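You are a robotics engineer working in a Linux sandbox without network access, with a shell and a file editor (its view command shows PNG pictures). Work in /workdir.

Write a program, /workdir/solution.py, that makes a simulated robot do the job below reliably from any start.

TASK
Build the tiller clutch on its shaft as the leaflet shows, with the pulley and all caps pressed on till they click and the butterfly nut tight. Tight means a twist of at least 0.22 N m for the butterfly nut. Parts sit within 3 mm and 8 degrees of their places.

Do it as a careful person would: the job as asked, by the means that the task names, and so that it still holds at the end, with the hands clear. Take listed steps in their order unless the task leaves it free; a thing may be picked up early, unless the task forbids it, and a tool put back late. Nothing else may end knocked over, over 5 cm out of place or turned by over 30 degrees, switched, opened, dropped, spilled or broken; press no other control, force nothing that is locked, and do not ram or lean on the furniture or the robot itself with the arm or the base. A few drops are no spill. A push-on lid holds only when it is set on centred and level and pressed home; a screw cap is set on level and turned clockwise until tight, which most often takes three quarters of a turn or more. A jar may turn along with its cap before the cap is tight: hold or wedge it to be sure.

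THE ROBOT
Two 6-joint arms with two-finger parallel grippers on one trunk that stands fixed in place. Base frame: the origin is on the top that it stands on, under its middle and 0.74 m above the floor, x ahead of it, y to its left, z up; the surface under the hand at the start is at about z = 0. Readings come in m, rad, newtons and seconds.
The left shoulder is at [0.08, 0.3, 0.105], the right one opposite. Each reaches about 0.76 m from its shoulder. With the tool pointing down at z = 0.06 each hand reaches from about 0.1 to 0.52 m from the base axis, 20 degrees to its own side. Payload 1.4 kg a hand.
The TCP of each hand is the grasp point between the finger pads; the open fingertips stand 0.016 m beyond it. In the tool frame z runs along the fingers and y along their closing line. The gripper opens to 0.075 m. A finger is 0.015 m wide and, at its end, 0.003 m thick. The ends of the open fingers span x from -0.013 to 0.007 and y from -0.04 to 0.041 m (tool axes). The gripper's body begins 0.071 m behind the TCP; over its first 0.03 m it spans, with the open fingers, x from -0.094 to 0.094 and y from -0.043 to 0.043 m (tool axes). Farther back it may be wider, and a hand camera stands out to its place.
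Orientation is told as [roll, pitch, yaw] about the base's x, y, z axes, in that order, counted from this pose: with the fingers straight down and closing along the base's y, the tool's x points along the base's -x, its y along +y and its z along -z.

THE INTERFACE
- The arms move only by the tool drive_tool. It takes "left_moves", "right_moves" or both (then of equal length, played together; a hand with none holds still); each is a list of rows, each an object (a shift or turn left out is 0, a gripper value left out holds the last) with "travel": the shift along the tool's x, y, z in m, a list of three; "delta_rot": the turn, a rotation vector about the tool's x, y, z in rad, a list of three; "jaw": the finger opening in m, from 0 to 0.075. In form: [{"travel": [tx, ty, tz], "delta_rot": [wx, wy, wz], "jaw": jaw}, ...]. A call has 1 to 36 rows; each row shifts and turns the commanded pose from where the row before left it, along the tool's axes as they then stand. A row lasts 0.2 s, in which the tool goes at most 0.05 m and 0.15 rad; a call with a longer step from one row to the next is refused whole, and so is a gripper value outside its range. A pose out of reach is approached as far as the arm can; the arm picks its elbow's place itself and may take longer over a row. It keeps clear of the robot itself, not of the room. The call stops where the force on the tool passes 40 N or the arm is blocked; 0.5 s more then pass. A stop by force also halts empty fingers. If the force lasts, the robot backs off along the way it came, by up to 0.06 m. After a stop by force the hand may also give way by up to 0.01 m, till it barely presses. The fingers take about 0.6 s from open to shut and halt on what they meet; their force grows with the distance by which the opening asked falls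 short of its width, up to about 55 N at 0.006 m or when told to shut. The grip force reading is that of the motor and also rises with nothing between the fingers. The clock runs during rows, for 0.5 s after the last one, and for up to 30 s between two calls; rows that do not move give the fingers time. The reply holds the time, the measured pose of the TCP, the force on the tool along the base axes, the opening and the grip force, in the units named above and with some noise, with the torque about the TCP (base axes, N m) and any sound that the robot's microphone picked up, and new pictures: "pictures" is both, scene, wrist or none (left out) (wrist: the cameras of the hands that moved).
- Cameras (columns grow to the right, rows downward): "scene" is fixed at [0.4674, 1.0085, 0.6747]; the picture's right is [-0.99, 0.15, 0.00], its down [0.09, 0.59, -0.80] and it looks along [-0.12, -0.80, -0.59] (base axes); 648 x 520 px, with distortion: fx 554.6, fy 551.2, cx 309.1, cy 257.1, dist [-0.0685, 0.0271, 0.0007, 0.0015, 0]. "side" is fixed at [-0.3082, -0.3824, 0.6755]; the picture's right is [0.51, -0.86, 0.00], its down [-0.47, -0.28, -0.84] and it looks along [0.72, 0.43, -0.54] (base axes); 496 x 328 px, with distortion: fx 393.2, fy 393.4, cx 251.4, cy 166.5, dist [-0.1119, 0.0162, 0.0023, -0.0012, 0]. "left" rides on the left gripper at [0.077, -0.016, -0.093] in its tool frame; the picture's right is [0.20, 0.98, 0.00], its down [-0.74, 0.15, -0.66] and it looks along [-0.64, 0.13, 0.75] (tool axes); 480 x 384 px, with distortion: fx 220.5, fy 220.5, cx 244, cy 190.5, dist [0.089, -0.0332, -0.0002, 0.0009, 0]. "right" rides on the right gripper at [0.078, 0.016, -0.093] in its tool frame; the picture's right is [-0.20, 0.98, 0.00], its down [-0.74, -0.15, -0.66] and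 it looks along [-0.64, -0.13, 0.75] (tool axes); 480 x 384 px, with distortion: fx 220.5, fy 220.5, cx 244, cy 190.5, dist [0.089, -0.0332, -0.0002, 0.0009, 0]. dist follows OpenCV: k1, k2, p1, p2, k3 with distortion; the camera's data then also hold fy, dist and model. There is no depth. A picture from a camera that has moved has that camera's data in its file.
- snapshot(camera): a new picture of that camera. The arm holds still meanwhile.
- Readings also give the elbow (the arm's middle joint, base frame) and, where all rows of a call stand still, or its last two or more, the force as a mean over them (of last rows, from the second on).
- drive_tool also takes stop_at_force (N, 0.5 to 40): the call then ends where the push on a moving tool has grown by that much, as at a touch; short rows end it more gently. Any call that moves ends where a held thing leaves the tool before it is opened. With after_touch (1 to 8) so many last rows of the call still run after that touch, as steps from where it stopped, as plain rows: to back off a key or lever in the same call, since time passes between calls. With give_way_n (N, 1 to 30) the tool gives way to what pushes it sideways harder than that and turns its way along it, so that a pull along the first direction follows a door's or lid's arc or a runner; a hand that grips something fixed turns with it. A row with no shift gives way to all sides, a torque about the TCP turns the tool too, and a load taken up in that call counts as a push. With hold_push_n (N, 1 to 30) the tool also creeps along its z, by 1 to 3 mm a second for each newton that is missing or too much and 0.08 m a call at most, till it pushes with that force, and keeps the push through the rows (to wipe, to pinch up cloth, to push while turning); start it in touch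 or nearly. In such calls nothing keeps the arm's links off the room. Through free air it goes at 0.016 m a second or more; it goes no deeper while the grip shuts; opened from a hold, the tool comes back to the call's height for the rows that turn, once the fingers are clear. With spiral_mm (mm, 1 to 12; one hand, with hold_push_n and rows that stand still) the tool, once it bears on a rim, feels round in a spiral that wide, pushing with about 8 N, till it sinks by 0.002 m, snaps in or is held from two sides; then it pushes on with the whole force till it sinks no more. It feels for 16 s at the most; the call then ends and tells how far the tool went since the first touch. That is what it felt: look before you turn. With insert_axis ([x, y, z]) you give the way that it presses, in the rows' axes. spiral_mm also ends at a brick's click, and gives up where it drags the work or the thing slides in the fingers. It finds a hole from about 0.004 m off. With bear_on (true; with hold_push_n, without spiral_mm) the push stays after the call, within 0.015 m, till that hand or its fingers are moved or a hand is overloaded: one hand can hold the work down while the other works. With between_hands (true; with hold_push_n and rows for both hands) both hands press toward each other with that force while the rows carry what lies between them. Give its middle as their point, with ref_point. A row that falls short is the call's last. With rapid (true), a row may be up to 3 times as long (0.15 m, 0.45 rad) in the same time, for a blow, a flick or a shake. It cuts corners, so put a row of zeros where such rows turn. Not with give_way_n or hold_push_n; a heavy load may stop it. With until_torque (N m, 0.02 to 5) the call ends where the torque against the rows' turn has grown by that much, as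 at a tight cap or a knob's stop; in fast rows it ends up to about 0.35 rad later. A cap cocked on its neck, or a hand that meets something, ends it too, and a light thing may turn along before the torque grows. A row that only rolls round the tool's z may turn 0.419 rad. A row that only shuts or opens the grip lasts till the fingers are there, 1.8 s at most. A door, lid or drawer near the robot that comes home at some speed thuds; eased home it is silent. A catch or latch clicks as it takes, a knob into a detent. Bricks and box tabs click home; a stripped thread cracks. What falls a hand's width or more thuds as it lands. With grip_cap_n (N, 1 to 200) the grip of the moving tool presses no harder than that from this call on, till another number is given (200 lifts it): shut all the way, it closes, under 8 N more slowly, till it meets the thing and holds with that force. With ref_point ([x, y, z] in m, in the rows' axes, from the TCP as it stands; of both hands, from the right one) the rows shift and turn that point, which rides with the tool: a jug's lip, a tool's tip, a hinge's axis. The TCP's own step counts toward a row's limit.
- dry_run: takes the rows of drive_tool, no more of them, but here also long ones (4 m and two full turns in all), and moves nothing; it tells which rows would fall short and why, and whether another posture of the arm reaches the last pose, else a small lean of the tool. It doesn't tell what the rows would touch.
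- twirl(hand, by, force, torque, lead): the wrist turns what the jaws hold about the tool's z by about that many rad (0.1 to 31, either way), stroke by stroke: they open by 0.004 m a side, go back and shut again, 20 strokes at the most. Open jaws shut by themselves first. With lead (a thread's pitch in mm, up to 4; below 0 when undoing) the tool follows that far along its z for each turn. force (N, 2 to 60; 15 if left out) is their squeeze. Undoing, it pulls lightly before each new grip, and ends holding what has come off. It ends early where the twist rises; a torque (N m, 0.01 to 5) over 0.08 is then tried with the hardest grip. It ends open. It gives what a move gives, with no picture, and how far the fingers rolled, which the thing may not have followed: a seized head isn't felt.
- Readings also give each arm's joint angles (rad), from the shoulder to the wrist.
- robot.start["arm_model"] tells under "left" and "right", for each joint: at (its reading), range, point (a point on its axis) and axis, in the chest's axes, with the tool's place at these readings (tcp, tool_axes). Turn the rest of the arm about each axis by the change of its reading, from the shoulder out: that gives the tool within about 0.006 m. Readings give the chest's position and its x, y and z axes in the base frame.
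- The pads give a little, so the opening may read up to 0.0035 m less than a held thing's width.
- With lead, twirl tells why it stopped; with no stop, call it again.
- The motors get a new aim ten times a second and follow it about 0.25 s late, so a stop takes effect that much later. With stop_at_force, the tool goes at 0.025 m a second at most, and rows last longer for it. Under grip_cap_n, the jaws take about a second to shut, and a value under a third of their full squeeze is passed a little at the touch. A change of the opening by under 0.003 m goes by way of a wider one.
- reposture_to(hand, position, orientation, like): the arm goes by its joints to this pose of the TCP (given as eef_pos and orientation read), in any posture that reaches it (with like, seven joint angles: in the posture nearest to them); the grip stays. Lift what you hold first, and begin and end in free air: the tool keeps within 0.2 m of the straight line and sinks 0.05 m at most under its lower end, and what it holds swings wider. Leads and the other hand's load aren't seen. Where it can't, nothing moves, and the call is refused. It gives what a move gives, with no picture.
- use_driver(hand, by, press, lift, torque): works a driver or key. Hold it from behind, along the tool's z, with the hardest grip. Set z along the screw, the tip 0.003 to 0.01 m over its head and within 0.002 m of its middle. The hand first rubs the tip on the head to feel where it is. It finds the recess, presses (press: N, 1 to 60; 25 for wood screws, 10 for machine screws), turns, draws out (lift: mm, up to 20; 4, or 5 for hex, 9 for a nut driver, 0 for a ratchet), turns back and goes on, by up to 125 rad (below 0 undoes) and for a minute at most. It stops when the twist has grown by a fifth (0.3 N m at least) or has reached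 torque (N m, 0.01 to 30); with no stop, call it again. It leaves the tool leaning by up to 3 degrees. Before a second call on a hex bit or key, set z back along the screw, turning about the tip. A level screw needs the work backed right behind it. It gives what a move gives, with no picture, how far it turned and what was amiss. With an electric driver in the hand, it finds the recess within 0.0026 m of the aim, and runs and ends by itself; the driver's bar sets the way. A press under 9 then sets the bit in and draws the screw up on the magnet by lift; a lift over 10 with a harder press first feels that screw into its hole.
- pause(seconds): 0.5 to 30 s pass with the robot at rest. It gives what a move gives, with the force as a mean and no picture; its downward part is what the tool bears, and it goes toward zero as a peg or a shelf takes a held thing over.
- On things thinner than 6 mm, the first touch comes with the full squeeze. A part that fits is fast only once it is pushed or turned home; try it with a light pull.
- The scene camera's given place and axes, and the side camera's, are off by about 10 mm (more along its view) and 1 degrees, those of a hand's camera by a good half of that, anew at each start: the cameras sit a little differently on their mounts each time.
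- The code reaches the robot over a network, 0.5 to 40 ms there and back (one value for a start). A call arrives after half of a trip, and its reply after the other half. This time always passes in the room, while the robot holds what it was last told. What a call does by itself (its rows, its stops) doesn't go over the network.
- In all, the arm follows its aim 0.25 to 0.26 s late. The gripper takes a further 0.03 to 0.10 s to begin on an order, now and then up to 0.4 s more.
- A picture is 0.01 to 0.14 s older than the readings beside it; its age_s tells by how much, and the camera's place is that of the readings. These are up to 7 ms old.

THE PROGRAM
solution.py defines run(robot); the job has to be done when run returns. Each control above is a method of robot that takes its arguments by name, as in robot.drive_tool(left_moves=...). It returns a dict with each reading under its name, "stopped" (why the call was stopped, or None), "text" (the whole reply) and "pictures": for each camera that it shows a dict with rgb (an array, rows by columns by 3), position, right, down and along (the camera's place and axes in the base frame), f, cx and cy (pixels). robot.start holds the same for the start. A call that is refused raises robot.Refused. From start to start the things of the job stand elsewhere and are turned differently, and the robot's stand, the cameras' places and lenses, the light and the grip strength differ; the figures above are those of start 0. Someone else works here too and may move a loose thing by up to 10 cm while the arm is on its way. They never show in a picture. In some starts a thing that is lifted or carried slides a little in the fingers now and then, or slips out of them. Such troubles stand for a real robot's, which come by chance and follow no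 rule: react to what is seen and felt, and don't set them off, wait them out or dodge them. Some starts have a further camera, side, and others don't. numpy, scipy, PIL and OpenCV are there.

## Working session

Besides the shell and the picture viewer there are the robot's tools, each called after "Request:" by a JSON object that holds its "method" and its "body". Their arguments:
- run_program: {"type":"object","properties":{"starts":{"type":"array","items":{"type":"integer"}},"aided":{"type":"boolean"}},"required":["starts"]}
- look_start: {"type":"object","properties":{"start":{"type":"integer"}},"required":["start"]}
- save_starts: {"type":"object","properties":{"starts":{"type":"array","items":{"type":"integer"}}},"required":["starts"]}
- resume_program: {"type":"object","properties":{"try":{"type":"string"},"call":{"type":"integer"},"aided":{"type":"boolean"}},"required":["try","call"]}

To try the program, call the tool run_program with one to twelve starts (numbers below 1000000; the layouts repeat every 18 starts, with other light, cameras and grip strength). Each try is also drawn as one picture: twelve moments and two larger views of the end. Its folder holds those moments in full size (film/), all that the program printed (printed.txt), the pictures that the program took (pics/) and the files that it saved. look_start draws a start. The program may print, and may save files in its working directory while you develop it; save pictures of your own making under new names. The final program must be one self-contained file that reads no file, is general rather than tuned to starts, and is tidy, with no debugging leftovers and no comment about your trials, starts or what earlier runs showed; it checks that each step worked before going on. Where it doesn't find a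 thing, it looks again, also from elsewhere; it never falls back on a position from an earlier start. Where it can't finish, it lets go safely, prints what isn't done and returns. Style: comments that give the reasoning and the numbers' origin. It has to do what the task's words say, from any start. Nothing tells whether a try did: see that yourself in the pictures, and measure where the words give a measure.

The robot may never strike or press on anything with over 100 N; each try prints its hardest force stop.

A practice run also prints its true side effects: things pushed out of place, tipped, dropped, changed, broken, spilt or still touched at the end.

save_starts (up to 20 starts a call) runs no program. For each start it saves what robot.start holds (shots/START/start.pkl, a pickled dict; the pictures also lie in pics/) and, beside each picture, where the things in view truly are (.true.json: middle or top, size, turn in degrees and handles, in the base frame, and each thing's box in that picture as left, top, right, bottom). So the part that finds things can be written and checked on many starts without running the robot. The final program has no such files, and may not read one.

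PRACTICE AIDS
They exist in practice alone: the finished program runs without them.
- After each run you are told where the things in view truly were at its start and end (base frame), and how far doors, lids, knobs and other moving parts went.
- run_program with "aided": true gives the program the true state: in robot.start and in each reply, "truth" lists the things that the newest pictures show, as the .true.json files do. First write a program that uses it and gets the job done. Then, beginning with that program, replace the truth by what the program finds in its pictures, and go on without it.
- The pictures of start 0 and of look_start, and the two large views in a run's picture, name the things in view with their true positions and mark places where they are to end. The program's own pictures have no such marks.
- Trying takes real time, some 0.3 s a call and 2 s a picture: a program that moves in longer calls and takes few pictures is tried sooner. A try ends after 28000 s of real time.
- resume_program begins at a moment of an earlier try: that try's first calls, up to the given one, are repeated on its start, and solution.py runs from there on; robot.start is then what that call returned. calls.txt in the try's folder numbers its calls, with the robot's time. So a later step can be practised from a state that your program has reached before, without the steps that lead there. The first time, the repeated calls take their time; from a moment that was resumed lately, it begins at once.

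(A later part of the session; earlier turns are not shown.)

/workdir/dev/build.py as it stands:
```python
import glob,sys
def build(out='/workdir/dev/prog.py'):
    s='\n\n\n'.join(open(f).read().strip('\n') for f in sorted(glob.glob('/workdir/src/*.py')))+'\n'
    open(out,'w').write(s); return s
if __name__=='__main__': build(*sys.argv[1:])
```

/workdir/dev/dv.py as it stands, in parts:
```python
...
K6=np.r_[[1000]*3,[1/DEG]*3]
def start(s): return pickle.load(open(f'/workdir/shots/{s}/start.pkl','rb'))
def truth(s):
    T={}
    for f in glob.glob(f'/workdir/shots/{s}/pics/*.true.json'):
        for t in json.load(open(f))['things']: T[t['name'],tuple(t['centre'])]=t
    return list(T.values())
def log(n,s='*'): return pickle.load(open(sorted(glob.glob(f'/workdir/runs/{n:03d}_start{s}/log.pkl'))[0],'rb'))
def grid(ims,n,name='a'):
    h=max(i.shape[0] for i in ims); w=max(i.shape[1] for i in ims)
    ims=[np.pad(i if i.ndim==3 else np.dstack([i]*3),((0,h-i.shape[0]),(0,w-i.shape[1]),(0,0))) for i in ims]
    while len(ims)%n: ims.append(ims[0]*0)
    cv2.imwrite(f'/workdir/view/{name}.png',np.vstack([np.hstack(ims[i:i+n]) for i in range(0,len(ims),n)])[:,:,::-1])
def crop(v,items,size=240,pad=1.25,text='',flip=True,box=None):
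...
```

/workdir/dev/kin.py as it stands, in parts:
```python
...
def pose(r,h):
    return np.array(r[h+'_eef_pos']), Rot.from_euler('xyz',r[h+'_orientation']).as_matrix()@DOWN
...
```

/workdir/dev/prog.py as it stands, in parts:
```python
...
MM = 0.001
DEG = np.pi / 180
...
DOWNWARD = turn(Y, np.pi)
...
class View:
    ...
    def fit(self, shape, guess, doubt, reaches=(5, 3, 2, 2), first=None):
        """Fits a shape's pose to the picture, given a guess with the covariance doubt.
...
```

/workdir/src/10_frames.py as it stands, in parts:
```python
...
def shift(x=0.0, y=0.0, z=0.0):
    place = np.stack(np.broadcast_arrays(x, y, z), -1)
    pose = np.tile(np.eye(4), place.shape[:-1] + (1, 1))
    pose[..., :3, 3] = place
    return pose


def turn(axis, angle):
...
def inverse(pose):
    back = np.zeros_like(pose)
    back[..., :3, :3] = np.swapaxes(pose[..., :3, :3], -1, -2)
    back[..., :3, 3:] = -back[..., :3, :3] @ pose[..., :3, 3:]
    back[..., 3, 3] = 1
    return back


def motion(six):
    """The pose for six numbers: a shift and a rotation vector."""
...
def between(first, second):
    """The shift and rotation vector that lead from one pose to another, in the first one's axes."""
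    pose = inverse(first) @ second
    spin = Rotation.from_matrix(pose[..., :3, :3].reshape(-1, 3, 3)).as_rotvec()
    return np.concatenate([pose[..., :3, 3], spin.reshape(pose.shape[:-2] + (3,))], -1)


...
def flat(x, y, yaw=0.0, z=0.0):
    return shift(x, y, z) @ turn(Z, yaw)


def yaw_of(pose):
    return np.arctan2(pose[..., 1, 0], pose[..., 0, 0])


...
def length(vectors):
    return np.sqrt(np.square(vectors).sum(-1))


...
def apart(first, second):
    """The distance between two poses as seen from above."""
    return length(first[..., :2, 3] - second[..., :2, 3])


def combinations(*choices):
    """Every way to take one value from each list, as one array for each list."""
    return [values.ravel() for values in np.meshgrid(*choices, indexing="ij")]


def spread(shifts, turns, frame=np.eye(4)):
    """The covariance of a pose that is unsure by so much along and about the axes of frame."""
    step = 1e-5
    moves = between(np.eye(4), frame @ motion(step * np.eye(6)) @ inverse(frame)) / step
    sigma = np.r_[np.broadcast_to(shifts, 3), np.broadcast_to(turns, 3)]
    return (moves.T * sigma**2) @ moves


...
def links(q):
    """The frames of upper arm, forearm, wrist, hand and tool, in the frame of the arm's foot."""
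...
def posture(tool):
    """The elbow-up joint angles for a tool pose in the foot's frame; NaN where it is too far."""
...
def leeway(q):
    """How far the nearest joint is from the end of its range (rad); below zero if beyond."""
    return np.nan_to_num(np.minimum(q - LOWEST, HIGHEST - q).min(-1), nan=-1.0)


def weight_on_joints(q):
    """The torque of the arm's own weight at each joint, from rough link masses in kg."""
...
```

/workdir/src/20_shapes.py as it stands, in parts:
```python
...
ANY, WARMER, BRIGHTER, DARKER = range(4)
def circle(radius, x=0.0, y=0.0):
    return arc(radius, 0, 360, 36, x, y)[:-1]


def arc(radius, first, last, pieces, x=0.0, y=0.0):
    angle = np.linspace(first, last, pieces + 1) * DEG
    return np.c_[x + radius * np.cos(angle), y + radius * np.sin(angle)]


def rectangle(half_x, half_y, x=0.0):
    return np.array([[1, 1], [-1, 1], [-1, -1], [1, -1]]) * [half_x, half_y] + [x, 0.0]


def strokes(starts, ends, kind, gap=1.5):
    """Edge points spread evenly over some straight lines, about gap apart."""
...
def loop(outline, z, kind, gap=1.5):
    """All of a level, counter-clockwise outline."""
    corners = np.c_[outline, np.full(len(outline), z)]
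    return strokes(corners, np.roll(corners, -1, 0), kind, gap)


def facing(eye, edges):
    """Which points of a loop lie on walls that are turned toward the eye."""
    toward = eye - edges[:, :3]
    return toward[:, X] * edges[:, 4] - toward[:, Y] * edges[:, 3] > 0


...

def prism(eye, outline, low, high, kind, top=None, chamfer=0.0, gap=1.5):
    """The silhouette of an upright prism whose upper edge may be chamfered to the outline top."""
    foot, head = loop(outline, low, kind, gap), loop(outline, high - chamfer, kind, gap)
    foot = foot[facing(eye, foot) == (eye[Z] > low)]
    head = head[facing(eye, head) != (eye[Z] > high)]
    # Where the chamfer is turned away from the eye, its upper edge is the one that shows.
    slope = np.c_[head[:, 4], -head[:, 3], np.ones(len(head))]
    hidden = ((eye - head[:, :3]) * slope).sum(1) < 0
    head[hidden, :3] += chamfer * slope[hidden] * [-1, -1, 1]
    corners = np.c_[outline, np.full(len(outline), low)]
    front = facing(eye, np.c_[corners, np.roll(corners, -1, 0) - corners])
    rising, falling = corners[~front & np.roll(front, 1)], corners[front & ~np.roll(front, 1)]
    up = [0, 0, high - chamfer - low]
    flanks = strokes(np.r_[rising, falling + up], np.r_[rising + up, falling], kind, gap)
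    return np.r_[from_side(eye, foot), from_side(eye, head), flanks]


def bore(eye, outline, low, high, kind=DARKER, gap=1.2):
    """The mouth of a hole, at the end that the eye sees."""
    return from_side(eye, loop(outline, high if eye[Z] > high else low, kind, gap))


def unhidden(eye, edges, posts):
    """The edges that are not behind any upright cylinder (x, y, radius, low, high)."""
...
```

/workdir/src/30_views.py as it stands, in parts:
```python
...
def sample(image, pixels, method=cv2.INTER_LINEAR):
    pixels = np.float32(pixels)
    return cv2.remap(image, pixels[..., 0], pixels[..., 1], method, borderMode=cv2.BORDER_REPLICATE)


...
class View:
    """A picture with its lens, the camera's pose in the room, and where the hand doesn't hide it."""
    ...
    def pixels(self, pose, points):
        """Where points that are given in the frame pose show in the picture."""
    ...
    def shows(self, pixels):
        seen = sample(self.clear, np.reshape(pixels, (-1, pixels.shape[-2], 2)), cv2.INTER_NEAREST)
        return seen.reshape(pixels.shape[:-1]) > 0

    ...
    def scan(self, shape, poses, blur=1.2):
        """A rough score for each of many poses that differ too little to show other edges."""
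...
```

View /workdir/view/a.png

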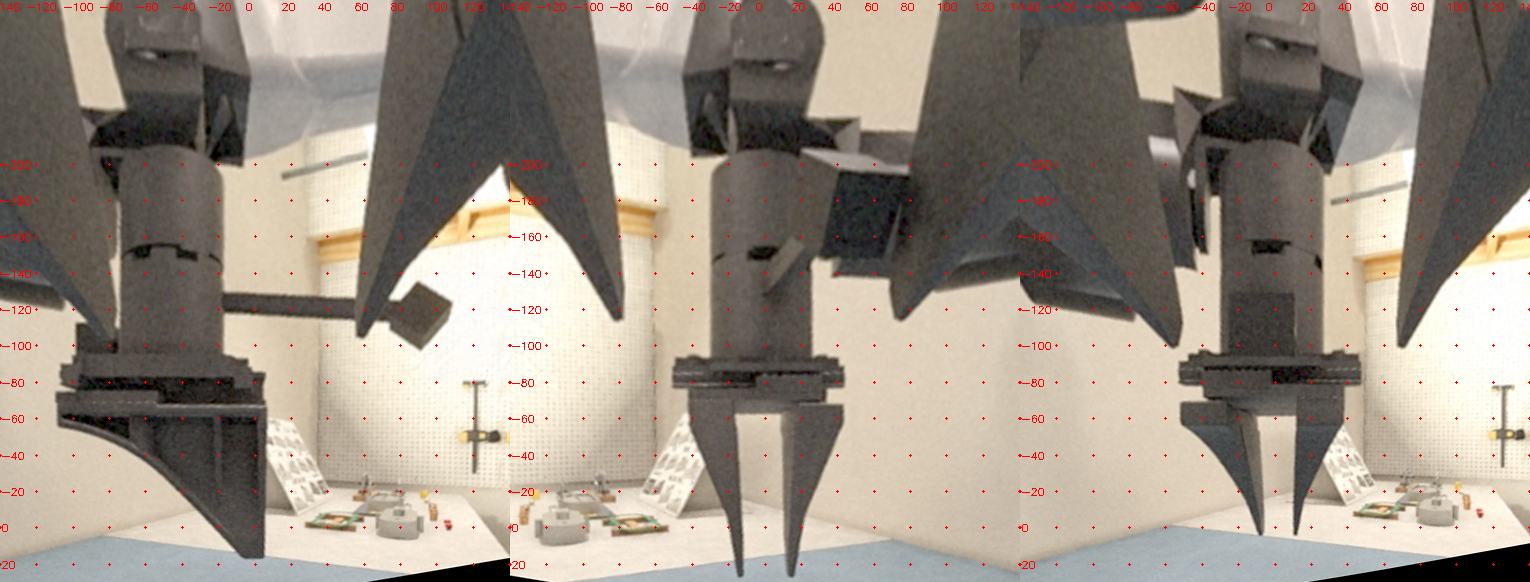

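```bash
cd /workdir/src
python3 - <<'E'
import re
s=open('20_shapes.py').read()
s=s.replace('def prism(eye, outline, low, high, kind, top=None, chamfer=0.0, gap=1.5):\n    """The silhouette of an upright prism whose upper edge may be chamfered to the outline top."""','def prism(eye, outline, low, high, kind, chamfer=0.0, gap=1.5):\n    """The silhouette of an upright prism whose upper edge may be chamfered."""')
open('20_shapes.py','w').write(s)
E
cat > 25_parts.py <<'E'
# --------------------------------------------------------------------------------------------
# The clutch. All sizes are in mm, measured by fitting these shapes to close pictures.
# --------------------------------------------------------------------------------------------

# The base's frame lies on the table under the shaft, with the label toward -x.
ROTOR_TOP, COLLAR_TOP, SHANK_TOP, SHAFT_TOP = 44.6, 65.0, 96.6, 123.0
PIVOT_TOP, GUIDE_TOP, PIN_CIRCLE = 63.4, 54.7, 33.0
SHOE_ANGLES = (95, 215, 335)
# A shoe's frame lies at the centre of its arc; its holes are 35 degrees to either side.
PIVOT_HOLE, GUIDE_HOLE = arc(PIN_CIRCLE, -35, 35, 1)
PIVOT_PINS = arc(PIN_CIRCLE, 60, 300, 2)
GUIDE_PINS = arc(PIN_CIRCLE, 130, 370, 2)
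SHAFT = [(0, 0, 9.8, ROTOR_TOP, COLLAR_TOP), (0, 0, 5.8, COLLAR_TOP, SHANK_TOP), (0, 0, 4.75, SHANK_TOP, SHAFT_TOP)]
PINS = [(x, y, 3.2, ROTOR_TOP, PIVOT_TOP) for x, y in PIVOT_PINS] + [(x, y, 2.25, ROTOR_TOP, GUIDE_TOP) for x, y in GUIDE_PINS]
BASE_POSTS = [(0, 0, 30, 10, 39.6), (0, 0, 42.3, 39.6, ROTOR_TOP)] + SHAFT + PINS
SHOE_OUTLINE = np.r_[arc(41.1, -52, -30, 3), arc(43.9, -30, 48, 12), arc(41.1, 48, 52, 1), arc(23, 52, -52, 10)]


def base_shape(eye, posts=()):
    """The base with its rotor and shaft; posts stand for the things that hide some of it."""
    far = loop(rectangle(69.85, 75.03), 8.3, WARMER, 4)
    # The plate's near sides show two edges close together, and the fit needs to know of both.
    near = np.r_[loop(rectangle(69.26, 74.12), 0, DARKER, 7), loop(rectangle(68.6, 73.5), 7.5, BRIGHTER, 7)]
    outward = np.c_[near[:, 4], -near[:, 3], near[:, 5]]
    edges = [far[~facing(eye, far)], near[facing(eye - 0.2 * eye[Z] * outward, near)]]
    edges.append(loop(rectangle(6.3, 42.1, -60.9), 10.3, BRIGHTER, 2.8))
    edges.append(prism(eye, circle(42.3), 39.6, ROTOR_TOP, ANY, gap=3.5))
    for x, y, radius, low, high in SHAFT + PINS:
        post = prism(eye, circle(radius, x, y), low + 1, high, DARKER if high == GUIDE_TOP else ANY, 0.5, 2)
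        edges.append(post[post[:, Z] > low + 1.1])
    return unhidden(eye, np.concatenate(edges), BASE_POSTS + list(posts))


def shoe_shape(eye):
    holes = [bore(eye, circle(radius, *at), 0, 13, gap=0.6) for radius, at in ((3.6, PIVOT_HOLE), (2.8, GUIDE_HOLE))]
    return np.concatenate([prism(eye, SHOE_OUTLINE, 0, 13, ANY), *holes])


def pin_cap_shape(eye):
    return prism(eye, circle(6.9), 0, 9.65, WARMER, 1.35, 1)


def thread_cap_shape(eye):
    return prism(eye, circle(7.4), 0, 13.8, WARMER, 2.8, 1)


def sleeve_shape(eye):
    return np.r_[prism(eye, circle(9.85), 0.5, 27.3, WARMER), bore(eye, circle(6.4), 0.5, 27.3)]


def washer_shape(radius, hole, eye):
    return np.r_[prism(eye, circle(radius), 0, 2.9, ANY), bore(eye, circle(hole), 0, 2.9, ANY)]


def pulley_shape(eye):
    edges = [loop(circle(28.05), 17.8, WARMER), prism(eye, circle(28.05), 0, 2.5, ANY, gap=4), bore(eye, circle(15.15), 0, 17.8)]
    return unhidden(eye, np.concatenate(edges), [(0, 0, 28, 15.3, 17.8), (0, 0, 19, 2.5, 15.3)])


def drum_shape(eye):
    edges = [prism(eye, circle(48.5), 0, 27, DARKER, 2.7, 2.5), loop(circle(15.1), 48.8, BRIGHTER, 2), bore(eye, circle(10.2), 0, 48.8)]
    return unhidden(eye, np.concatenate(edges), [(0, 0, 15.1, 27, 48.8)])


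def nut_shape(eye):
    return np.r_[loop(circle(8.3), 10, WARMER, 1), bore(eye, circle(5), 0, 10, gap=0.8)]


# Of a finger, in mm in the tool's frame: x, the distance from its inner face, and z.
FINGER_EDGES = np.array([
    [[5.72, 3.04, 15.0], [5.75, 7.31, -8.9]],
    [[6.04, 7.52, -11.0], [5.82, 24.42, -50.8]],
    [[-42.87, 1.72, -24.9], [-7.04, -0.24, 15.0]],
    [[6.03, 0.2, 16.0], [6.03, 2.8, 16.0]],
])
# Its cross sections from the tip to the root: z, the x of its back, and its thickness.
FINGER_SECTIONS = np.array([[16, -6.3, 3], [-10, -29.5, 7.4], [-28, -46, 15], [-42, -66, 21], [-52, -94, 26]])
FINGER_FRONT = 5.8


def finger_shape(opening, eye):
    ends = FINGER_EDGES + [0, opening / MM / 2, 0]
    mirrored = ends * [1, -1, 1]
    return strokes(np.r_[ends[:, 1], mirrored[:, 0]], np.r_[ends[:, 0], mirrored[:, 1]], DARKER, 1.2)


def finger_corners(opening, z=FINGER_SECTIONS[:, 0]):
    """The corners of both fingers' cross sections at these z, in metres: finger, section, corner."""
    back, thick = (np.interp(-np.asarray(z), -FINGER_SECTIONS[:, 0], FINGER_SECTIONS[:, i]) for i in (1, 2))
    half = opening / MM / 2
    corners = [np.broadcast_arrays(x, y, z) for x in (FINGER_FRONT, back) for y in (half, half + thick)]
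    finger = np.transpose(corners, (2, 0, 1)) * MM
    return np.array([finger, finger * [1, -1, 1]])
E
cat > 40_arm.py <<'E'
# --------------------------------------------------------------------------------------------
# An arm: where it truly is, how it moves, and what its camera sees.
# --------------------------------------------------------------------------------------------

# What sets the true hand apart from the read one, and how large each error is on this robot.
ZERO, FOOT, SAG, PLAY, MOUNT = (slice(i, i + 6) for i in range(0, 30, 6))
USUAL_ERRORS = np.zeros(30)
USUAL_ERRORS[SAG] = np.array([0, 0.1, 0.1, 0.15, 0.15, 0]) * DEG
USUAL_ERRORS[PLAY] = np.array([-0.13, -0.03, -0.03, -0.03, -0.07, -0.12]) * DEG
ERROR_SIZES = np.r_[
    np.full(6, 2 * DEG),
    [8 * MM, 8 * MM, 6 * MM, 0.7 * DEG, 0.7 * DEG, 0.01 * DEG],
    np.full(6, 0.1 * DEG),
    np.array([0.08, 0.03, 0.03, 0.05, 0.06, 0.1]) * DEG,
    [6 * MM] * 3 + [0.3 * DEG] * 3,
]
# What this model leaves unexplained at each joint.
JOINT_NOISE = np.array([0.06, 0.05, 0.05, 0.08, 0.08, 0.1]) * DEG
FEET = {"left": shift(0.06, 0.3, 0.105), "right": shift(0.06, -0.3, 0.105)}


class Setback(Exception):
    """A step didn't work this time."""


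class Arm:
    def __init__(self, side, link):
        self.side, self.link = side, link
        self.errors = USUAL_ERRORS.copy()
        self.play = np.zeros(6)
        self.q = None
        self.read(link.robot.start)
        self.mount = inverse(self.told) @ View(link.robot.start["pictures"][side]).pose
        self.jaw = self.opening

    def read(self, reply):
        self.told = shift(*reply[f"{self.side}_eef_pos"])
        self.told[:3, :3] = Rotation.from_euler("xyz", reply[f"{self.side}_orientation"]).as_matrix() @ DOWNWARD[:3, :3]
        angles = np.array(reply[f"{self.side}_joint angles"])
        mirror = 1 if self.side == "right" else -1
        q = (angles[[0, 1, 3, 4, 5, 6]] - [0, 0, 0, 0, np.pi / 2, 0]) * [mirror, 1, 1, 1, mirror, mirror]
        # The joint angles are rounded more coarsely than the position, so it refines them.
        weights = np.array([10, 10, 10, 1, 1, 1])
        miss = between(self.told_tool(q + 1e-5 * np.eye(7, 6)), self.told) * weights
        gain = (miss[6] - miss[:6]).T / 1e-5
        q = q + np.linalg.solve(gain.T @ gain + 0.1 * np.eye(6), gain.T @ miss[6])
        if self.q is not None:
            self.play = np.clip(self.play + (q - self.q) / (0.2 * DEG), -1, 1)
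        self.q = q
        self.opening = reply[f"{self.side}_opening"]
        self.force = np.array(reply[f"{self.side}_contact_force"])
        self.torque = np.array(reply[f"{self.side}_wrist_torque"])

    def told_tool(self, q):
        return FEET[self.side] @ links(q)[-1]

    def frames(self, q, play=0.0, errors=None):
        """The true frames of the links in the room when the motors read q."""
        errors = self.errors if errors is None else errors
        true = q + errors[..., ZERO] + errors[..., SAG] * weight_on_joints(q) + errors[..., PLAY] * play
        foot = FEET[self.side] @ motion(errors[..., FOOT])
        return [foot @ frame for frame in links(true)]

    def camera(self, q, play=0.0, errors=None):
        errors = self.errors if errors is None else errors
        return self.frames(q, play, errors)[-1] @ motion(errors[..., MOUNT]) @ self.mount

    @property
    def eye(self):
        """The camera's pose in the tool's frame."""
        return motion(self.errors[MOUNT]) @ self.mount

    @property
    def tool(self):
        return self.frames(self.q, self.play)[-1]

    def solve(self, tool, play=0.0):
        """The motor angles that truly bring the tool to this pose in the room."""
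        true = posture(inverse(FEET[self.side] @ motion(self.errors[FOOT])) @ tool)
        q = true - self.errors[ZERO] - self.errors[PLAY] * play
        return q - self.errors[SAG] * weight_on_joints(q)

    def drive(self, poses, rest=0, **options):
        """One call through these told poses, with so many rows at rest after them."""
        poses = np.concatenate([[self.told], np.reshape(poses, (-1, 4, 4))])
        steps = between(poses[:-1], poses[1:]) if len(poses) > 1 else []
        rows = [{"travel": list(map(float, step[:3])), "delta_rot": list(map(float, step[3:]))} for step in steps]
        rows = [dict(row, jaw=float(self.jaw)) for row in rows + [{}] * rest]
        return self.link.call("drive_tool", **{f"{self.side}_moves": rows}, **options)

    def set_jaw(self, opening, **options):
        self.jaw = min(max(opening, 0.0), 0.075)
        self.drive([], rest=3, **options)

    def follow(self, path, pace=1.0):
        """Goes through these postures, easing in and out so that the soft joints don't swing."""
        path = densely(np.r_[[self.q], path], 0.01)
        poses = self.told_tool(path)
        steps = between(poses[:-1], poses[1:])
        effort = np.max([length(steps[:, :3]) / 0.04, length(steps[:, 3:]) / 0.13, abs(np.diff(path, axis=0)).max(1) / 0.15], 0)
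        marks = np.r_[0, np.cumsum(effort / pace)]
        count = int(np.ceil(marks[-1] + min(2, 2 * marks[-1]))) or 1
        speed = np.minimum(1, np.minimum(np.arange(count) + 1, count - np.arange(count)) / 3)
        stops = np.cumsum(speed) / speed.sum() * marks[-1]
        rows = np.transpose([np.interp(stops, marks, joint) for joint in path.T])
        for batch in np.array_split(rows, len(rows) // 30 + 1):
            lead = line(self.told, self.told_tool(batch[0]), 0.045)
            reply = self.drive(np.r_[lead, self.told_tool(batch[1:])])
            miss = between(self.told, self.told_tool(batch[-1]))
            if reply["stopped"] or length(miss[:3]) > 0.02 or length(miss[3:]) > 0.1:
                raise Setback(f"the {self.side} arm didn't get through ({reply['stopped'] or 'it fell short'})")

    def slide(self, tool, pace=0.5):
        """Goes straight to a true pose."""
        path = self.solve(line(self.tool, tool, 0.005), self.play)
        if leeway(path).min() < -0.02:
            raise Setback(f"the {self.side} arm can't reach there")
        self.follow(path, pace)

    def settle(self, tool, within=0.3 * MM, rounds=6):
        """Friction leaves the tool some mm off its command, so it is corrected till it is there."""
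        for _ in range(rounds):
            miss = between(self.tool, tool)
            if length(miss[:3]) < within and length(miss[3:]) < 25 * within:
                return
            self.slide(tool)

    def look(self, picture=None):
        picture = picture or self.link.call("snapshot", camera=self.side)["pictures"][self.side]
        view = View(picture, self.camera(self.q, self.play))
        view.arm, view.q, view.play = self, self.q, self.play
        corners = finger_corners(self.opening)
        rack = np.transpose(combinations((-94, 8), (-80, 0, 80), (-56, -90))) * MM
        for piece in [rack] + [finger[i : i + 2] for finger in corners for i in range(len(finger) - 1)]:
            outline = cv2.convexHull(np.int32(np.round(view.pixels(self.tool, piece.reshape(-1, 3)))))
            cv2.fillConvexPoly(view.clear, outline, 0)
            cv2.polylines(view.clear, [outline], True, 0, 3)
        return view

    def see_own_fingers(self, picture):
        """Finds how the camera sits on its mount from where the open fingers show."""
        view, shape = View(picture, self.mount), partial(finger_shape, self.opening)
        poses = shift(*combinations(*[np.arange(-18, 18.1, 1.5) * MM] * 3))
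        first = poses[view.scan(shape, poses, 1.8).argmax()]
        doubt = spread(ERROR_SIZES[MOUNT][:3], ERROR_SIZES[MOUNT][3:], self.mount)
        self.fingers = view.fit(shape, np.eye(4), doubt, first=first)
        self.errors[MOUNT] = between(self.fingers.pose, np.eye(4))
        return self.fingers.score


def densely(path, step):
    """A path of postures with more of them put in, at most step (rad) apart."""
    pieces = [np.linspace(a, b, int(abs(b - a).max() / step) + 2)[1:] for a, b in zip(path, path[1:])]
    return np.concatenate([path[:1], *pieces])


def line(first, last, step):
    """Poses along the straight way from one pose to another, without the first."""
    move = between(first, last)
    count = int(max(length(move[:3]) / step, length(move[3:]) / (3.2 * step))) + 1
    return first @ motion(np.arange(1, count + 1)[:, None] / count * move)


class Link:
    """The connection to the robot; it keeps both arms' readings up to date."""

    def __init__(self, robot):
        self.robot = robot
        self.arms = [Arm(side, self) for side in FEET]

    def call(self, name, **arguments):
        try:
            reply = getattr(self.robot, name)(**arguments)
        except self.robot.Refused as refusal:
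            raise Setback(f"{name} was refused: {refusal}") from refusal
        for arm in self.arms:
            if f"{arm.side}_eef_pos" in reply:
                arm.read(reply)
        return reply


Sighting = namedtuple("Sighting", "arm q play pose whitening")


class Calibration:
    """Finds both arms' errors and the base's place together, from pictures of the base."""

    def __init__(self, arms, base):
        self.arms, self.sightings = arms, []
        self.place = np.r_[base[:2, 3], yaw_of(base)]
        self.sizes = np.r_[ERROR_SIZES, ERROR_SIZES, 0.02, 0.02, 5 * DEG]
        self.doubt = np.diag(self.sizes**2)
        self.adjust()

    @property
    def base(self):
        return flat(*self.place)

    def columns(self, arm):
        return np.r_[30 * self.arms.index(arm) + np.arange(30), 60:63]

    def predict(self, arm, q, play):
        """The base's pose in the camera's frame, and how it changes with each unknown."""
        state = np.r_[arm.errors, self.place] + 1e-6 * np.eye(34, 33)[:, None]
        seen = inverse(arm.camera(q, play, state[..., :30])) @ flat(state[..., 30], state[..., 31], state[..., 32])
        return seen[33], np.moveaxis(between(seen[33], seen[:33]), 0, -1) / 1e-6

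    def wobble(self, view):
        """The covariance that the joints' noise gives to the base's pose in a view."""
        seen = inverse(view.arm.camera(view.q + JOINT_NOISE * np.eye(7, 6), view.play)) @ self.base
        moves = between(seen[6], seen[:6])
        return moves.T @ moves + spread(0.1 * MM, 0.02 * DEG)

    def doubt_in(self, view):
        gain, columns = self.predict(view.arm, view.q[None], view.play)[1][0], self.columns(view.arm)
        return gain @ self.doubt[np.ix_(columns, columns)] @ gain.T + self.wobble(view)

    def add(self, view, fit):
        noise = np.linalg.inv(fit.information + np.eye(6)) + self.wobble(view)
        whitening = np.linalg.cholesky(np.linalg.inv(noise)).T
        self.sightings.append(Sighting(view.arm, view.q, view.play, inverse(view.pose) @ fit.pose, whitening))
        self.adjust()

    def adjust(self):
        """Least squares over all sightings; those that disagree with the rest count for less."""
        for round_ in range(3):
            state = np.concatenate([arm.errors for arm in self.arms] + [self.place])
            normal = np.diag(self.sizes**-2.0)
            pull = normal @ (np.r_[USUAL_ERRORS, USUAL_ERRORS, self.place] - state)
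            for arm in self.arms:
                columns = self.columns(arm)
                mount = columns[MOUNT]
                normal[np.ix_(mount, mount)] += arm.fingers.information
                pull[mount] += arm.fingers.information @ (between(arm.fingers.pose, np.eye(4)) - arm.errors[MOUNT])
                own = [sighting[1:] for sighting in self.sightings if sighting.arm is arm]
                if own:
                    q, play, poses, whitening = map(np.array, zip(*own))
                    seen, gain = self.predict(arm, q, play)
                    miss, gain = (whitening @ between(seen, poses)[..., None])[..., 0], whitening @ gain
                    trust = 1 / (1 + (round_ > 0) * np.square(miss).sum(1) / 30)
                    normal[np.ix_(columns, columns)] += np.einsum("n,nij,nik->jk", trust, gain, gain)
                    pull[columns] += np.einsum("n,nij,ni->j", trust, gain, miss)
            self.doubt = np.linalg.inv(normal)
            state = state + self.doubt @ pull
            self.place = state[60:]
            for arm in self.arms:
                arm.errors = state[self.columns(arm)[:30]]
E
cd /workdir/dev; cat > t3.py <<'E'
from dv import *
class Fake:
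    Refused=KeyError
for s in (11,29):
    L=log(7,s); rb=Fake(); rb.start=L[0]; link=Link(rb)
    for a in link.arms: print(a.side,a.see_own_fingers(L[0]['pictures'][a.side]),a.errors[MOUNT]*K6)
    cal=Calibration(link.arms,flat(.308,.045,.03)); t=time.time(); out={'left':[],'right':[]}
    for r in L[1:]:
        for a in link.arms:
            a.read(r)
            if r['tag']=='fix' and a.side in r['pictures']:
                v=a.look(r['pictures'][a.side]); d=cal.doubt_in(v); first=None
                if d[0,0]+d[1,1]>.002**2:
                    x,y,w=combinations(*[np.arange(-40,41,3)*MM]*2,np.arange(-8,9,2)*DEG); P=cal.base@flat(x,y,w); first=P[v.scan(base_shape,P,2.5).argmax()]
                f=v.fit(base_shape,cal.base,d*9+spread(.002,.01),(8,6,4,3,2,2) if first is not None else (4,2,2),first)
                out[a.side].append(np.r_[between(cal.base@shift(z=.06),f.pose@shift(z=.06))*K6,f.score,f.count]); cal.add(v,f)
    print(s,time.time()-t,cal.place*[1000,1000,57.3])
    for a in link.arms:
        o=np.array(out[a.side]); print(o[:3]); print('rms',np.sqrt((o[15:]**2).mean(0)),o[:,6].min()); print(a.errors[ZERO]/DEG,a.errors[FOOT]*K6,a.errors[SAG]/DEG,a.errors[PLAY]/DEG,a.errors[MOUNT]*K6)
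grid([crop(v,[(base_shape,f.pose)],600),(v.rgb*(.4+.6*v.clear[...,None])+60*(1-v.clear[...,None])*[1,0,0]).astype(np.uint8)[::-1,::-1]],2)
E
python3 t3.py
```

```text
left 0.869876819121778 [-8.61 -0.72  5.54  0.14 -0.11 -0.21]
right 0.9143227333294068 [-10.57  -5.71   4.48  -0.12   0.07  -0.05]
11 2.9016847610473633 [312.02  46.81  -1.15]
[[  6.41  10.73 -14.38   3.05   2.58  -0.5    0.58 447.  ]
 [ -2.53  -1.01  -0.81   0.88   0.15   0.48   0.51 460.  ]
 [ -0.34  -0.82   0.29   0.15   0.01   0.19   0.64 456.  ]]
rms [  0.47   0.49   0.31   0.15   0.14   0.07   0.61 435.03] 0.4620657877636091
[-0.78  0.31 -1.42 -3.02  0.18  0.42] [-3.52  3.04  3.09  0.23 -0.02 -0.  ] [0.   0.02 0.16 0.21 0.19 0.  ] [-0.14 -0.01 -0.01 -0.01 -0.07 -0.03] [-8.65 -0.67  5.46  0.2  -0.29 -0.11]
[[ -4.69   9.92  -4.83  -0.67  -0.81   0.11   0.62 407.  ]
 [  0.65  -1.05  -0.18   0.2   -0.06   0.03   0.68 428.  ]
 [  1.19   0.9    2.52   0.03  -0.02  -0.22   0.66 477.  ]]
rms [  0.5    0.45   0.45   0.13   0.18   0.1    0.65 444.76] 0.5864879109896776
[-1.53  0.26 -0.52  0.67 -1.17  1.77] [ 3.52 -3.04 -0.65 -0.39 -0.85 -0.  ] [0.   0.03 0.15 0.21 0.19 0.  ] [-0.15 -0.04 -0.03 -0.02 -0.06 -0.11] [-10.62  -5.69   4.36  -0.15  -0.11  -0.05]
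left 0.9190000582009135 [ 3.94 -3.54  3.52 -0.41 -0.14  0.13]
right 0.9270797836043648 [-0.66  2.03  4.42 -0.43  0.04  0.01]
29 2.7731473445892334 [311.88  47.08  -1.1 ]
[[  6.42  11.2  -13.7    2.97   2.49  -0.41   0.66 447.  ]
 [ -2.52  -1.1   -0.54   0.22   0.1    0.05   0.63 456.  ]
 [  1.44  -0.52   0.62  -0.2   -0.29  -0.01   0.75 456.  ]]
rms [  0.4    0.47   0.17   0.13   0.09   0.07   0.7  444.64] 0.567104444395055
[-0.74  0.29 -1.28 -2.93  0.19  0.53] [-3.46  2.84  2.22  0.28  0.01 -0.  ] [-0.    0.    0.14  0.16  0.18 -0.  ] [-0.13 -0.01 -0.01 -0.01 -0.09 -0.06] [ 3.94 -3.54  3.4  -0.38 -0.25  0.17]
[[ -4.51   9.76  -4.45  -0.61  -0.69   0.27   0.72 410.  ]
 [  0.33  -0.94  -0.56   0.17  -0.1   -0.04   0.73 426.  ]
 [ -0.48   1.05   3.77   0.37   0.06  -0.07   0.7  479.  ]]
rms [  0.47   0.29   0.42   0.16   0.12   0.1    0.71 446.83] 0.6571836030320517
[-1.52  0.46 -0.9   1.02 -1.17  1.8 ] [ 3.47 -2.84 -2.63 -0.32 -0.88 -0.  ] [-0.    0.02  0.14  0.18  0.19 -0.  ] [-0.14 -0.04 -0.02 -0.02 -0.05 -0.1 ] [-0.76  2.08  4.49 -0.41 -0.03  0.09]
```

View /workdir/view/a.png

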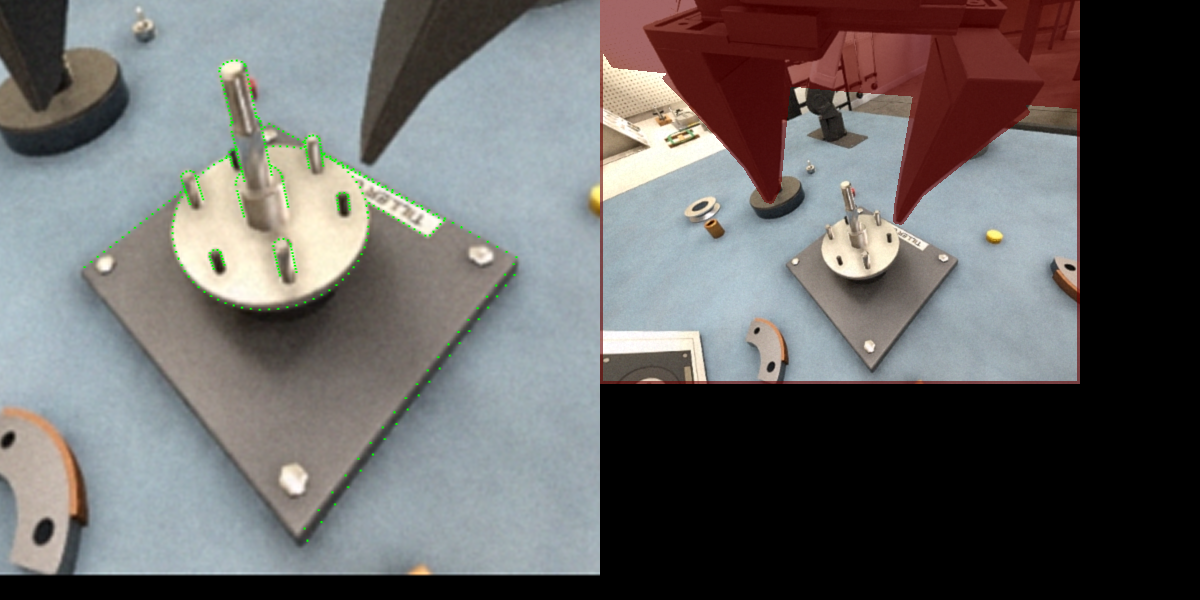

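```bash
cd /workdir/dev; cat >> t3.py <<'E'
def chi():
    o=[]
    for a in link.arms:
        q,play,poses,W=map(np.array,zip(*[s[1:] for s in cal.sightings if s.arm is a])); o.append(np.square(W@between(cal.predict(a,q,play)[0],poses)[...,None]).sum(1).mean())
    return np.array(o)
fr=Arm.frames
for d in ([0,0,-6],[0,0,-4],[0,0,-2],[0,0,0],[0,0,2],[-1,0,0],[1,0,0]):
    Arm.frames=lambda s,*a:[f@shift(*np.array(d)*MM) for f in fr(s,*a)]; cal.adjust(); print('chi',d,chi())
X_=[]
for s in range(20):
    rb=Fake(); rb.start=start(s); link=Link(rb)
    for a in link.arms: X_.append(np.r_[a.see_own_fingers(rb.start['pictures'][a.side]),a.errors[MOUNT]*K6])
print('chi',np.mean(X_,0),np.std(X_,0),np.min(X_,0),np.max(X_,0))
E
python3 t3.py | grep chi
cat > v1.py <<'E'
from dv import *
ims=[]
for s,k in ((0,'scene'),(15,'scene'),(16,'scene'),(2,'scene'),(3,'right'),(4,'left'),(7,'right'),(9,'right'),(10,'right'),(13,'left'),(16,'right'),(19,'right')):
    rgb=start(s)['pictures'][k]['rgb']; f=np.log(cv2.GaussianBlur(np.float32(rgb),(0,0),.8)+8); b=f[...,2]-f[...,0]
    m=cv2.applyColorMap(np.uint8(np.clip(b/0.6*255,0,255)),cv2.COLORMAP_TURBO)[...,::-1]
    ims+=[cv2.resize(x if k=='scene' else x[::-1,::-1],(260,208),interpolation=cv2.INTER_AREA) for x in (rgb,m)]
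grid(ims,6)
E
python3 v1.py
```

```text
chi [0, 0, -6] [4.78 3.66]
chi [0, 0, -4] [3.97 3.08]
chi [0, 0, -2] [3.57 2.87]
chi [0, 0, 0] [3.59 3.03]
chi [0, 0, 2] [4.01 3.54]
chi [-1, 0, 0] [4.4  3.43]
chi [1, 0, 0] [4.95 5.22]
chi [ 0.88 -0.26 -0.18 -0.   -0.13 -0.06 -0.02] [0.06 4.99 3.91 5.67 0.31 0.32 0.18] [  0.69 -11.05  -8.03  -9.93  -0.9   -0.98  -0.29] [ 0.95  8.5   8.06 15.87  0.59  0.66  0.41]
```

View /workdir/view/a.png

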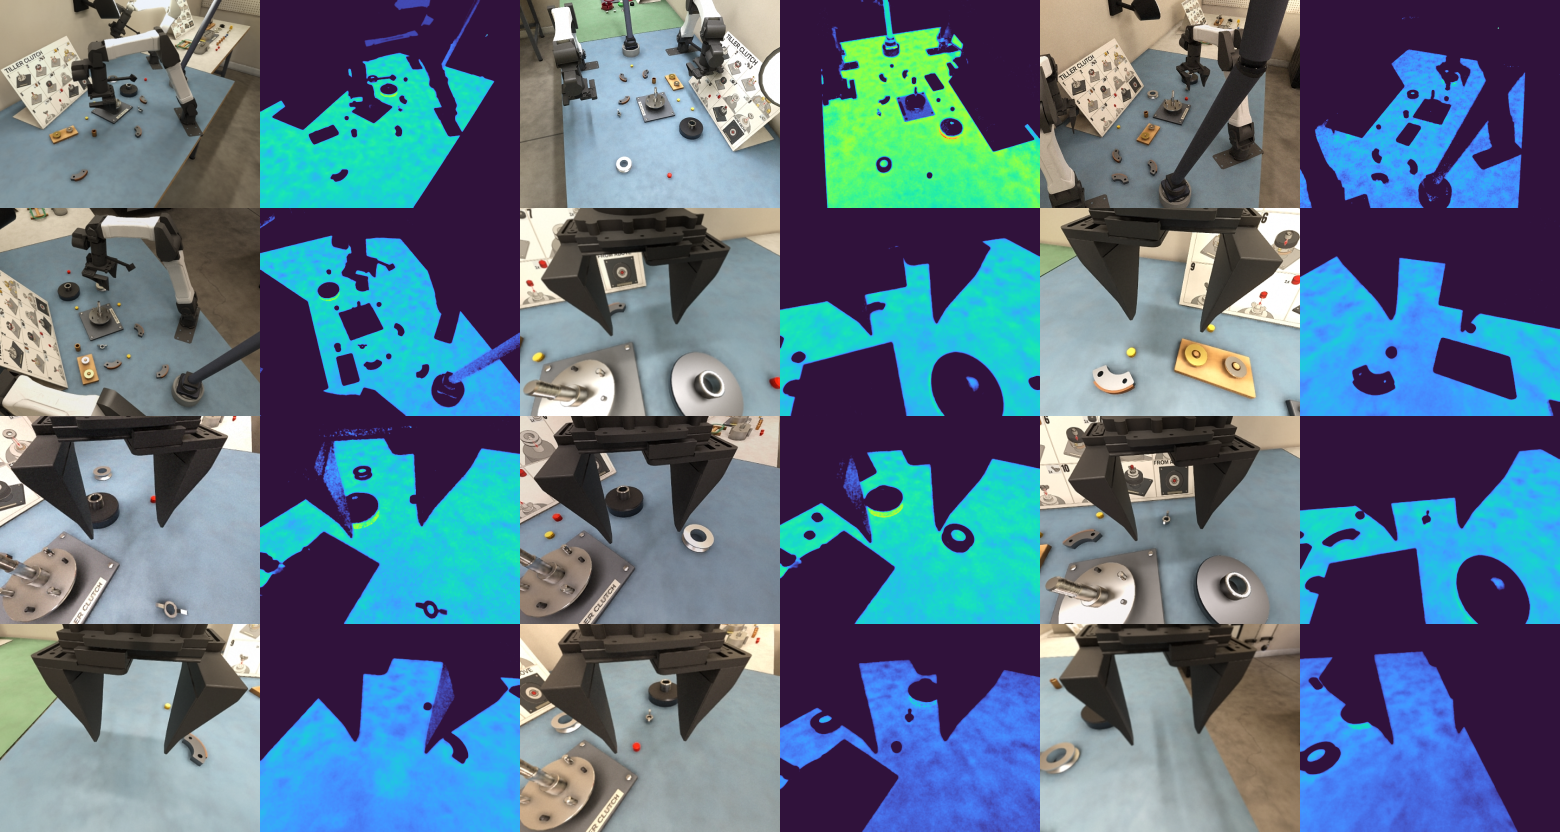

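```bash
cd /workdir/src
cat > 50_finding.py <<'E'
# --------------------------------------------------------------------------------------------
# Finding things on the table.
# --------------------------------------------------------------------------------------------


def tints(view):
    """Log brightness, warmth (red over blue) and redness (red over green), against the table's.

    The table is the bluest large area of any picture, and its hue is even through shadows, so
    it takes out each camera's exposure and colour cast.
    """
    red, green, blue = np.moveaxis(np.log(cv2.GaussianBlur(np.float32(view.rgb), (0, 0), 0.7) + 8), 2, 0)
    tint = np.dstack([(red + green) / 2, red - blue, red - green])
    some = cv2.blur(tint, (7, 7))[::4, ::4][view.clear[::4, ::4] > 0]
    some = some[some[:, 0] >= min(np.log(55), some[:, 0].max())]
    return tint - np.median(some[some[:, 1] < np.percentile(some[:, 1], 3) + 0.12], 0)


def base_guesses(view):
    """The likeliest places of the base: a grey plate with table round it and a white label."""
    cell = 4 * MM
    x, y = np.meshgrid(np.arange(0, 0.9, cell), np.arange(-0.7, 0.7, cell), indexing="ij")
    pixels = view.pixels(np.eye(4), np.dstack([x, y, 0 * x + 8 * MM]))
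    bright, warm, _ = np.moveaxis(sample(tints(view), pixels), 2, 0)
    seen = view.shows(pixels)
    table = seen & (warm < 0.1) & (bright > -0.7)
    grey = seen & (warm > 0.1) & (warm < 0.6) & (bright > -0.9) & (bright < 0.2)
    white = seen & (warm > 0.1) & (bright > 0.15)
    steps = np.arange(-32, 33) * cell / MM
    yaws = np.arange(0, 360, 7.5) * DEG
    scores = []
    for yaw in yaws:
        ahead = steps[:, None] * np.cos(yaw) + steps * np.sin(yaw)
        aside = steps * np.cos(yaw) - steps[:, None] * np.sin(yaw)
        beyond = np.maximum(abs(ahead) - 70, abs(aside) - 75)
        label = (abs(ahead + 61) < 8) & (abs(aside) < 42)
        zones = ((table, abs(beyond - 10) < 7), (grey, (abs(beyond + 11) < 9) & ~label), (white, label))
        shares = [cv2.filter2D(np.float32(mask), -1, np.float32(zone) / zone.sum()) for mask, zone in zones]
        scores.append(shares[0] * shares[1] * (0.3 + shares[2]))
    scores = np.array(scores)
    for _ in range(2):
        k, i, j = np.unravel_index(scores.argmax(), scores.shape)
        if scores[k, i, j] > 0.05:
            yield flat(x[i, j], y[i, j], yaws[k])
        scores[:, np.hypot(x - x[i, j], y - y[i, j]) < 0.08] = 0


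def seek_base(view, guess, doubt, shape=base_shape):
    """Fits the base where the guess may be some centimetres and degrees off."""
    poses = guess @ flat(*combinations(*[np.arange(-42, 43, 3) * MM] * 2, np.arange(-9, 10, 3) * DEG))
    first = poses[view.scan(shape, poses, 2.5).argmax()]
    return view.fit(shape, guess, doubt, (8, 8, 6, 4, 3, 2, 2), first)


def find_base(view, doubt):
    """The best fit of the base in a view, or None. The plate looks much alike from all four sides."""
    guesses = [guess @ turn(Z, quarter * np.pi / 2) for guess in base_guesses(view) for quarter in range(4)]
    fits = [seek_base(view, guess, doubt) for guess in guesses]
    return max((fit for fit in fits if fit.count > 250), key=lambda fit: fit.score, default=None)
E
cd ../dev; cat > t4.py <<'E'
from dv import *
ims=[]; B={}
for s in range(20):
    v=View(start(s)['pictures']['scene']); t=time.time(); f=find_base(v,spread([.03,.03,.002],[.02,.02,.2]))
    if f is None: print(s,None); continue
    l=[x for x in truth(s) if 'leaflet' in x['name']][0]; Lf=inverse(f.pose)@flat(*l['centre'][:2],l['yaw']*DEG); B[s]=f.pose
    print(s,round(time.time()-t,1),round(f.score,2),f.pose[:3,3]*1000,round(yaw_of(f.pose)/DEG,1),'leaflet',Lf[:2,3]*1000,round(yaw_of(Lf)/DEG,1)); ims.append(crop(v,[(base_shape,f.pose)],200,text=str(s),flip=False))
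grid(ims,7); pickle.dump(B,open('B.pkl','wb'))
E
python3 t4.py
```

```text
0 1.4 0.43 [396.75 159.36   1.6 ] -45.1 leaflet [276.72 105.76] -79.9
1 1.5 0.72 [427.44  16.56  -2.22] 89.8 leaflet [314.33  42.34] -95.8
2 1.5 0.59 [ 398.8  -185.98    6.98] 44.7 leaflet [288.54  25.44] -93.7
3 1.5 0.61 [ 373.25 -223.43    7.06] -0.7 leaflet [301.42  95.26] -87.3
4 1.4 0.62 [292.32  46.96  -8.12] -0.9 leaflet [315.84  37.86] -91.1
5 1.4 0.69 [ 342.7  -192.42    0.12] 0.5 leaflet [288.99  84.05] -88.5
6 1.5 0.47 [299.41  56.24   0.68] 0.3 leaflet [296.79  46.43] -88.3
7 1.5 0.8 [ 392.14 -179.13   -2.56] 44.9 leaflet [306.2  -15.51] -91.9
8 1.5 0.65 [499.94  58.39   4.35] 89.6 leaflet [299.37  29.21] -91.6
9 1.5 0.44 [ 367.69 -183.28   -1.99] 44.0 leaflet [321.66 -97.74] -90.0
10 1.4 0.63 [ 376.5  -165.13    7.68] 1.4 leaflet [290.4  -39.16] -93.4
11 1.5 0.65 [301.17  34.27   4.8 ] 0.0 leaflet [292.94 138.53] -94.0
12 1.5 0.68 [410.1   62.82   2.96] 89.4 leaflet [311.79  35.06] -91.4Traceback (most recent call last):
  File "/workdir/dev/t4.py", line 6, in <module>
    l=[x for x in truth(s) if 'leaflet' in x['name']][0]; Lf=inverse(f.pose)@flat(*l['centre'][:2],l['yaw']*DEG); B[s]=f.pose
      ~~~~~~~~~~~~~~~~~~~~~~~~~~~~~~~~~~~~~~~~~~~~~~~^^^
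IndexError: list index out of range
```

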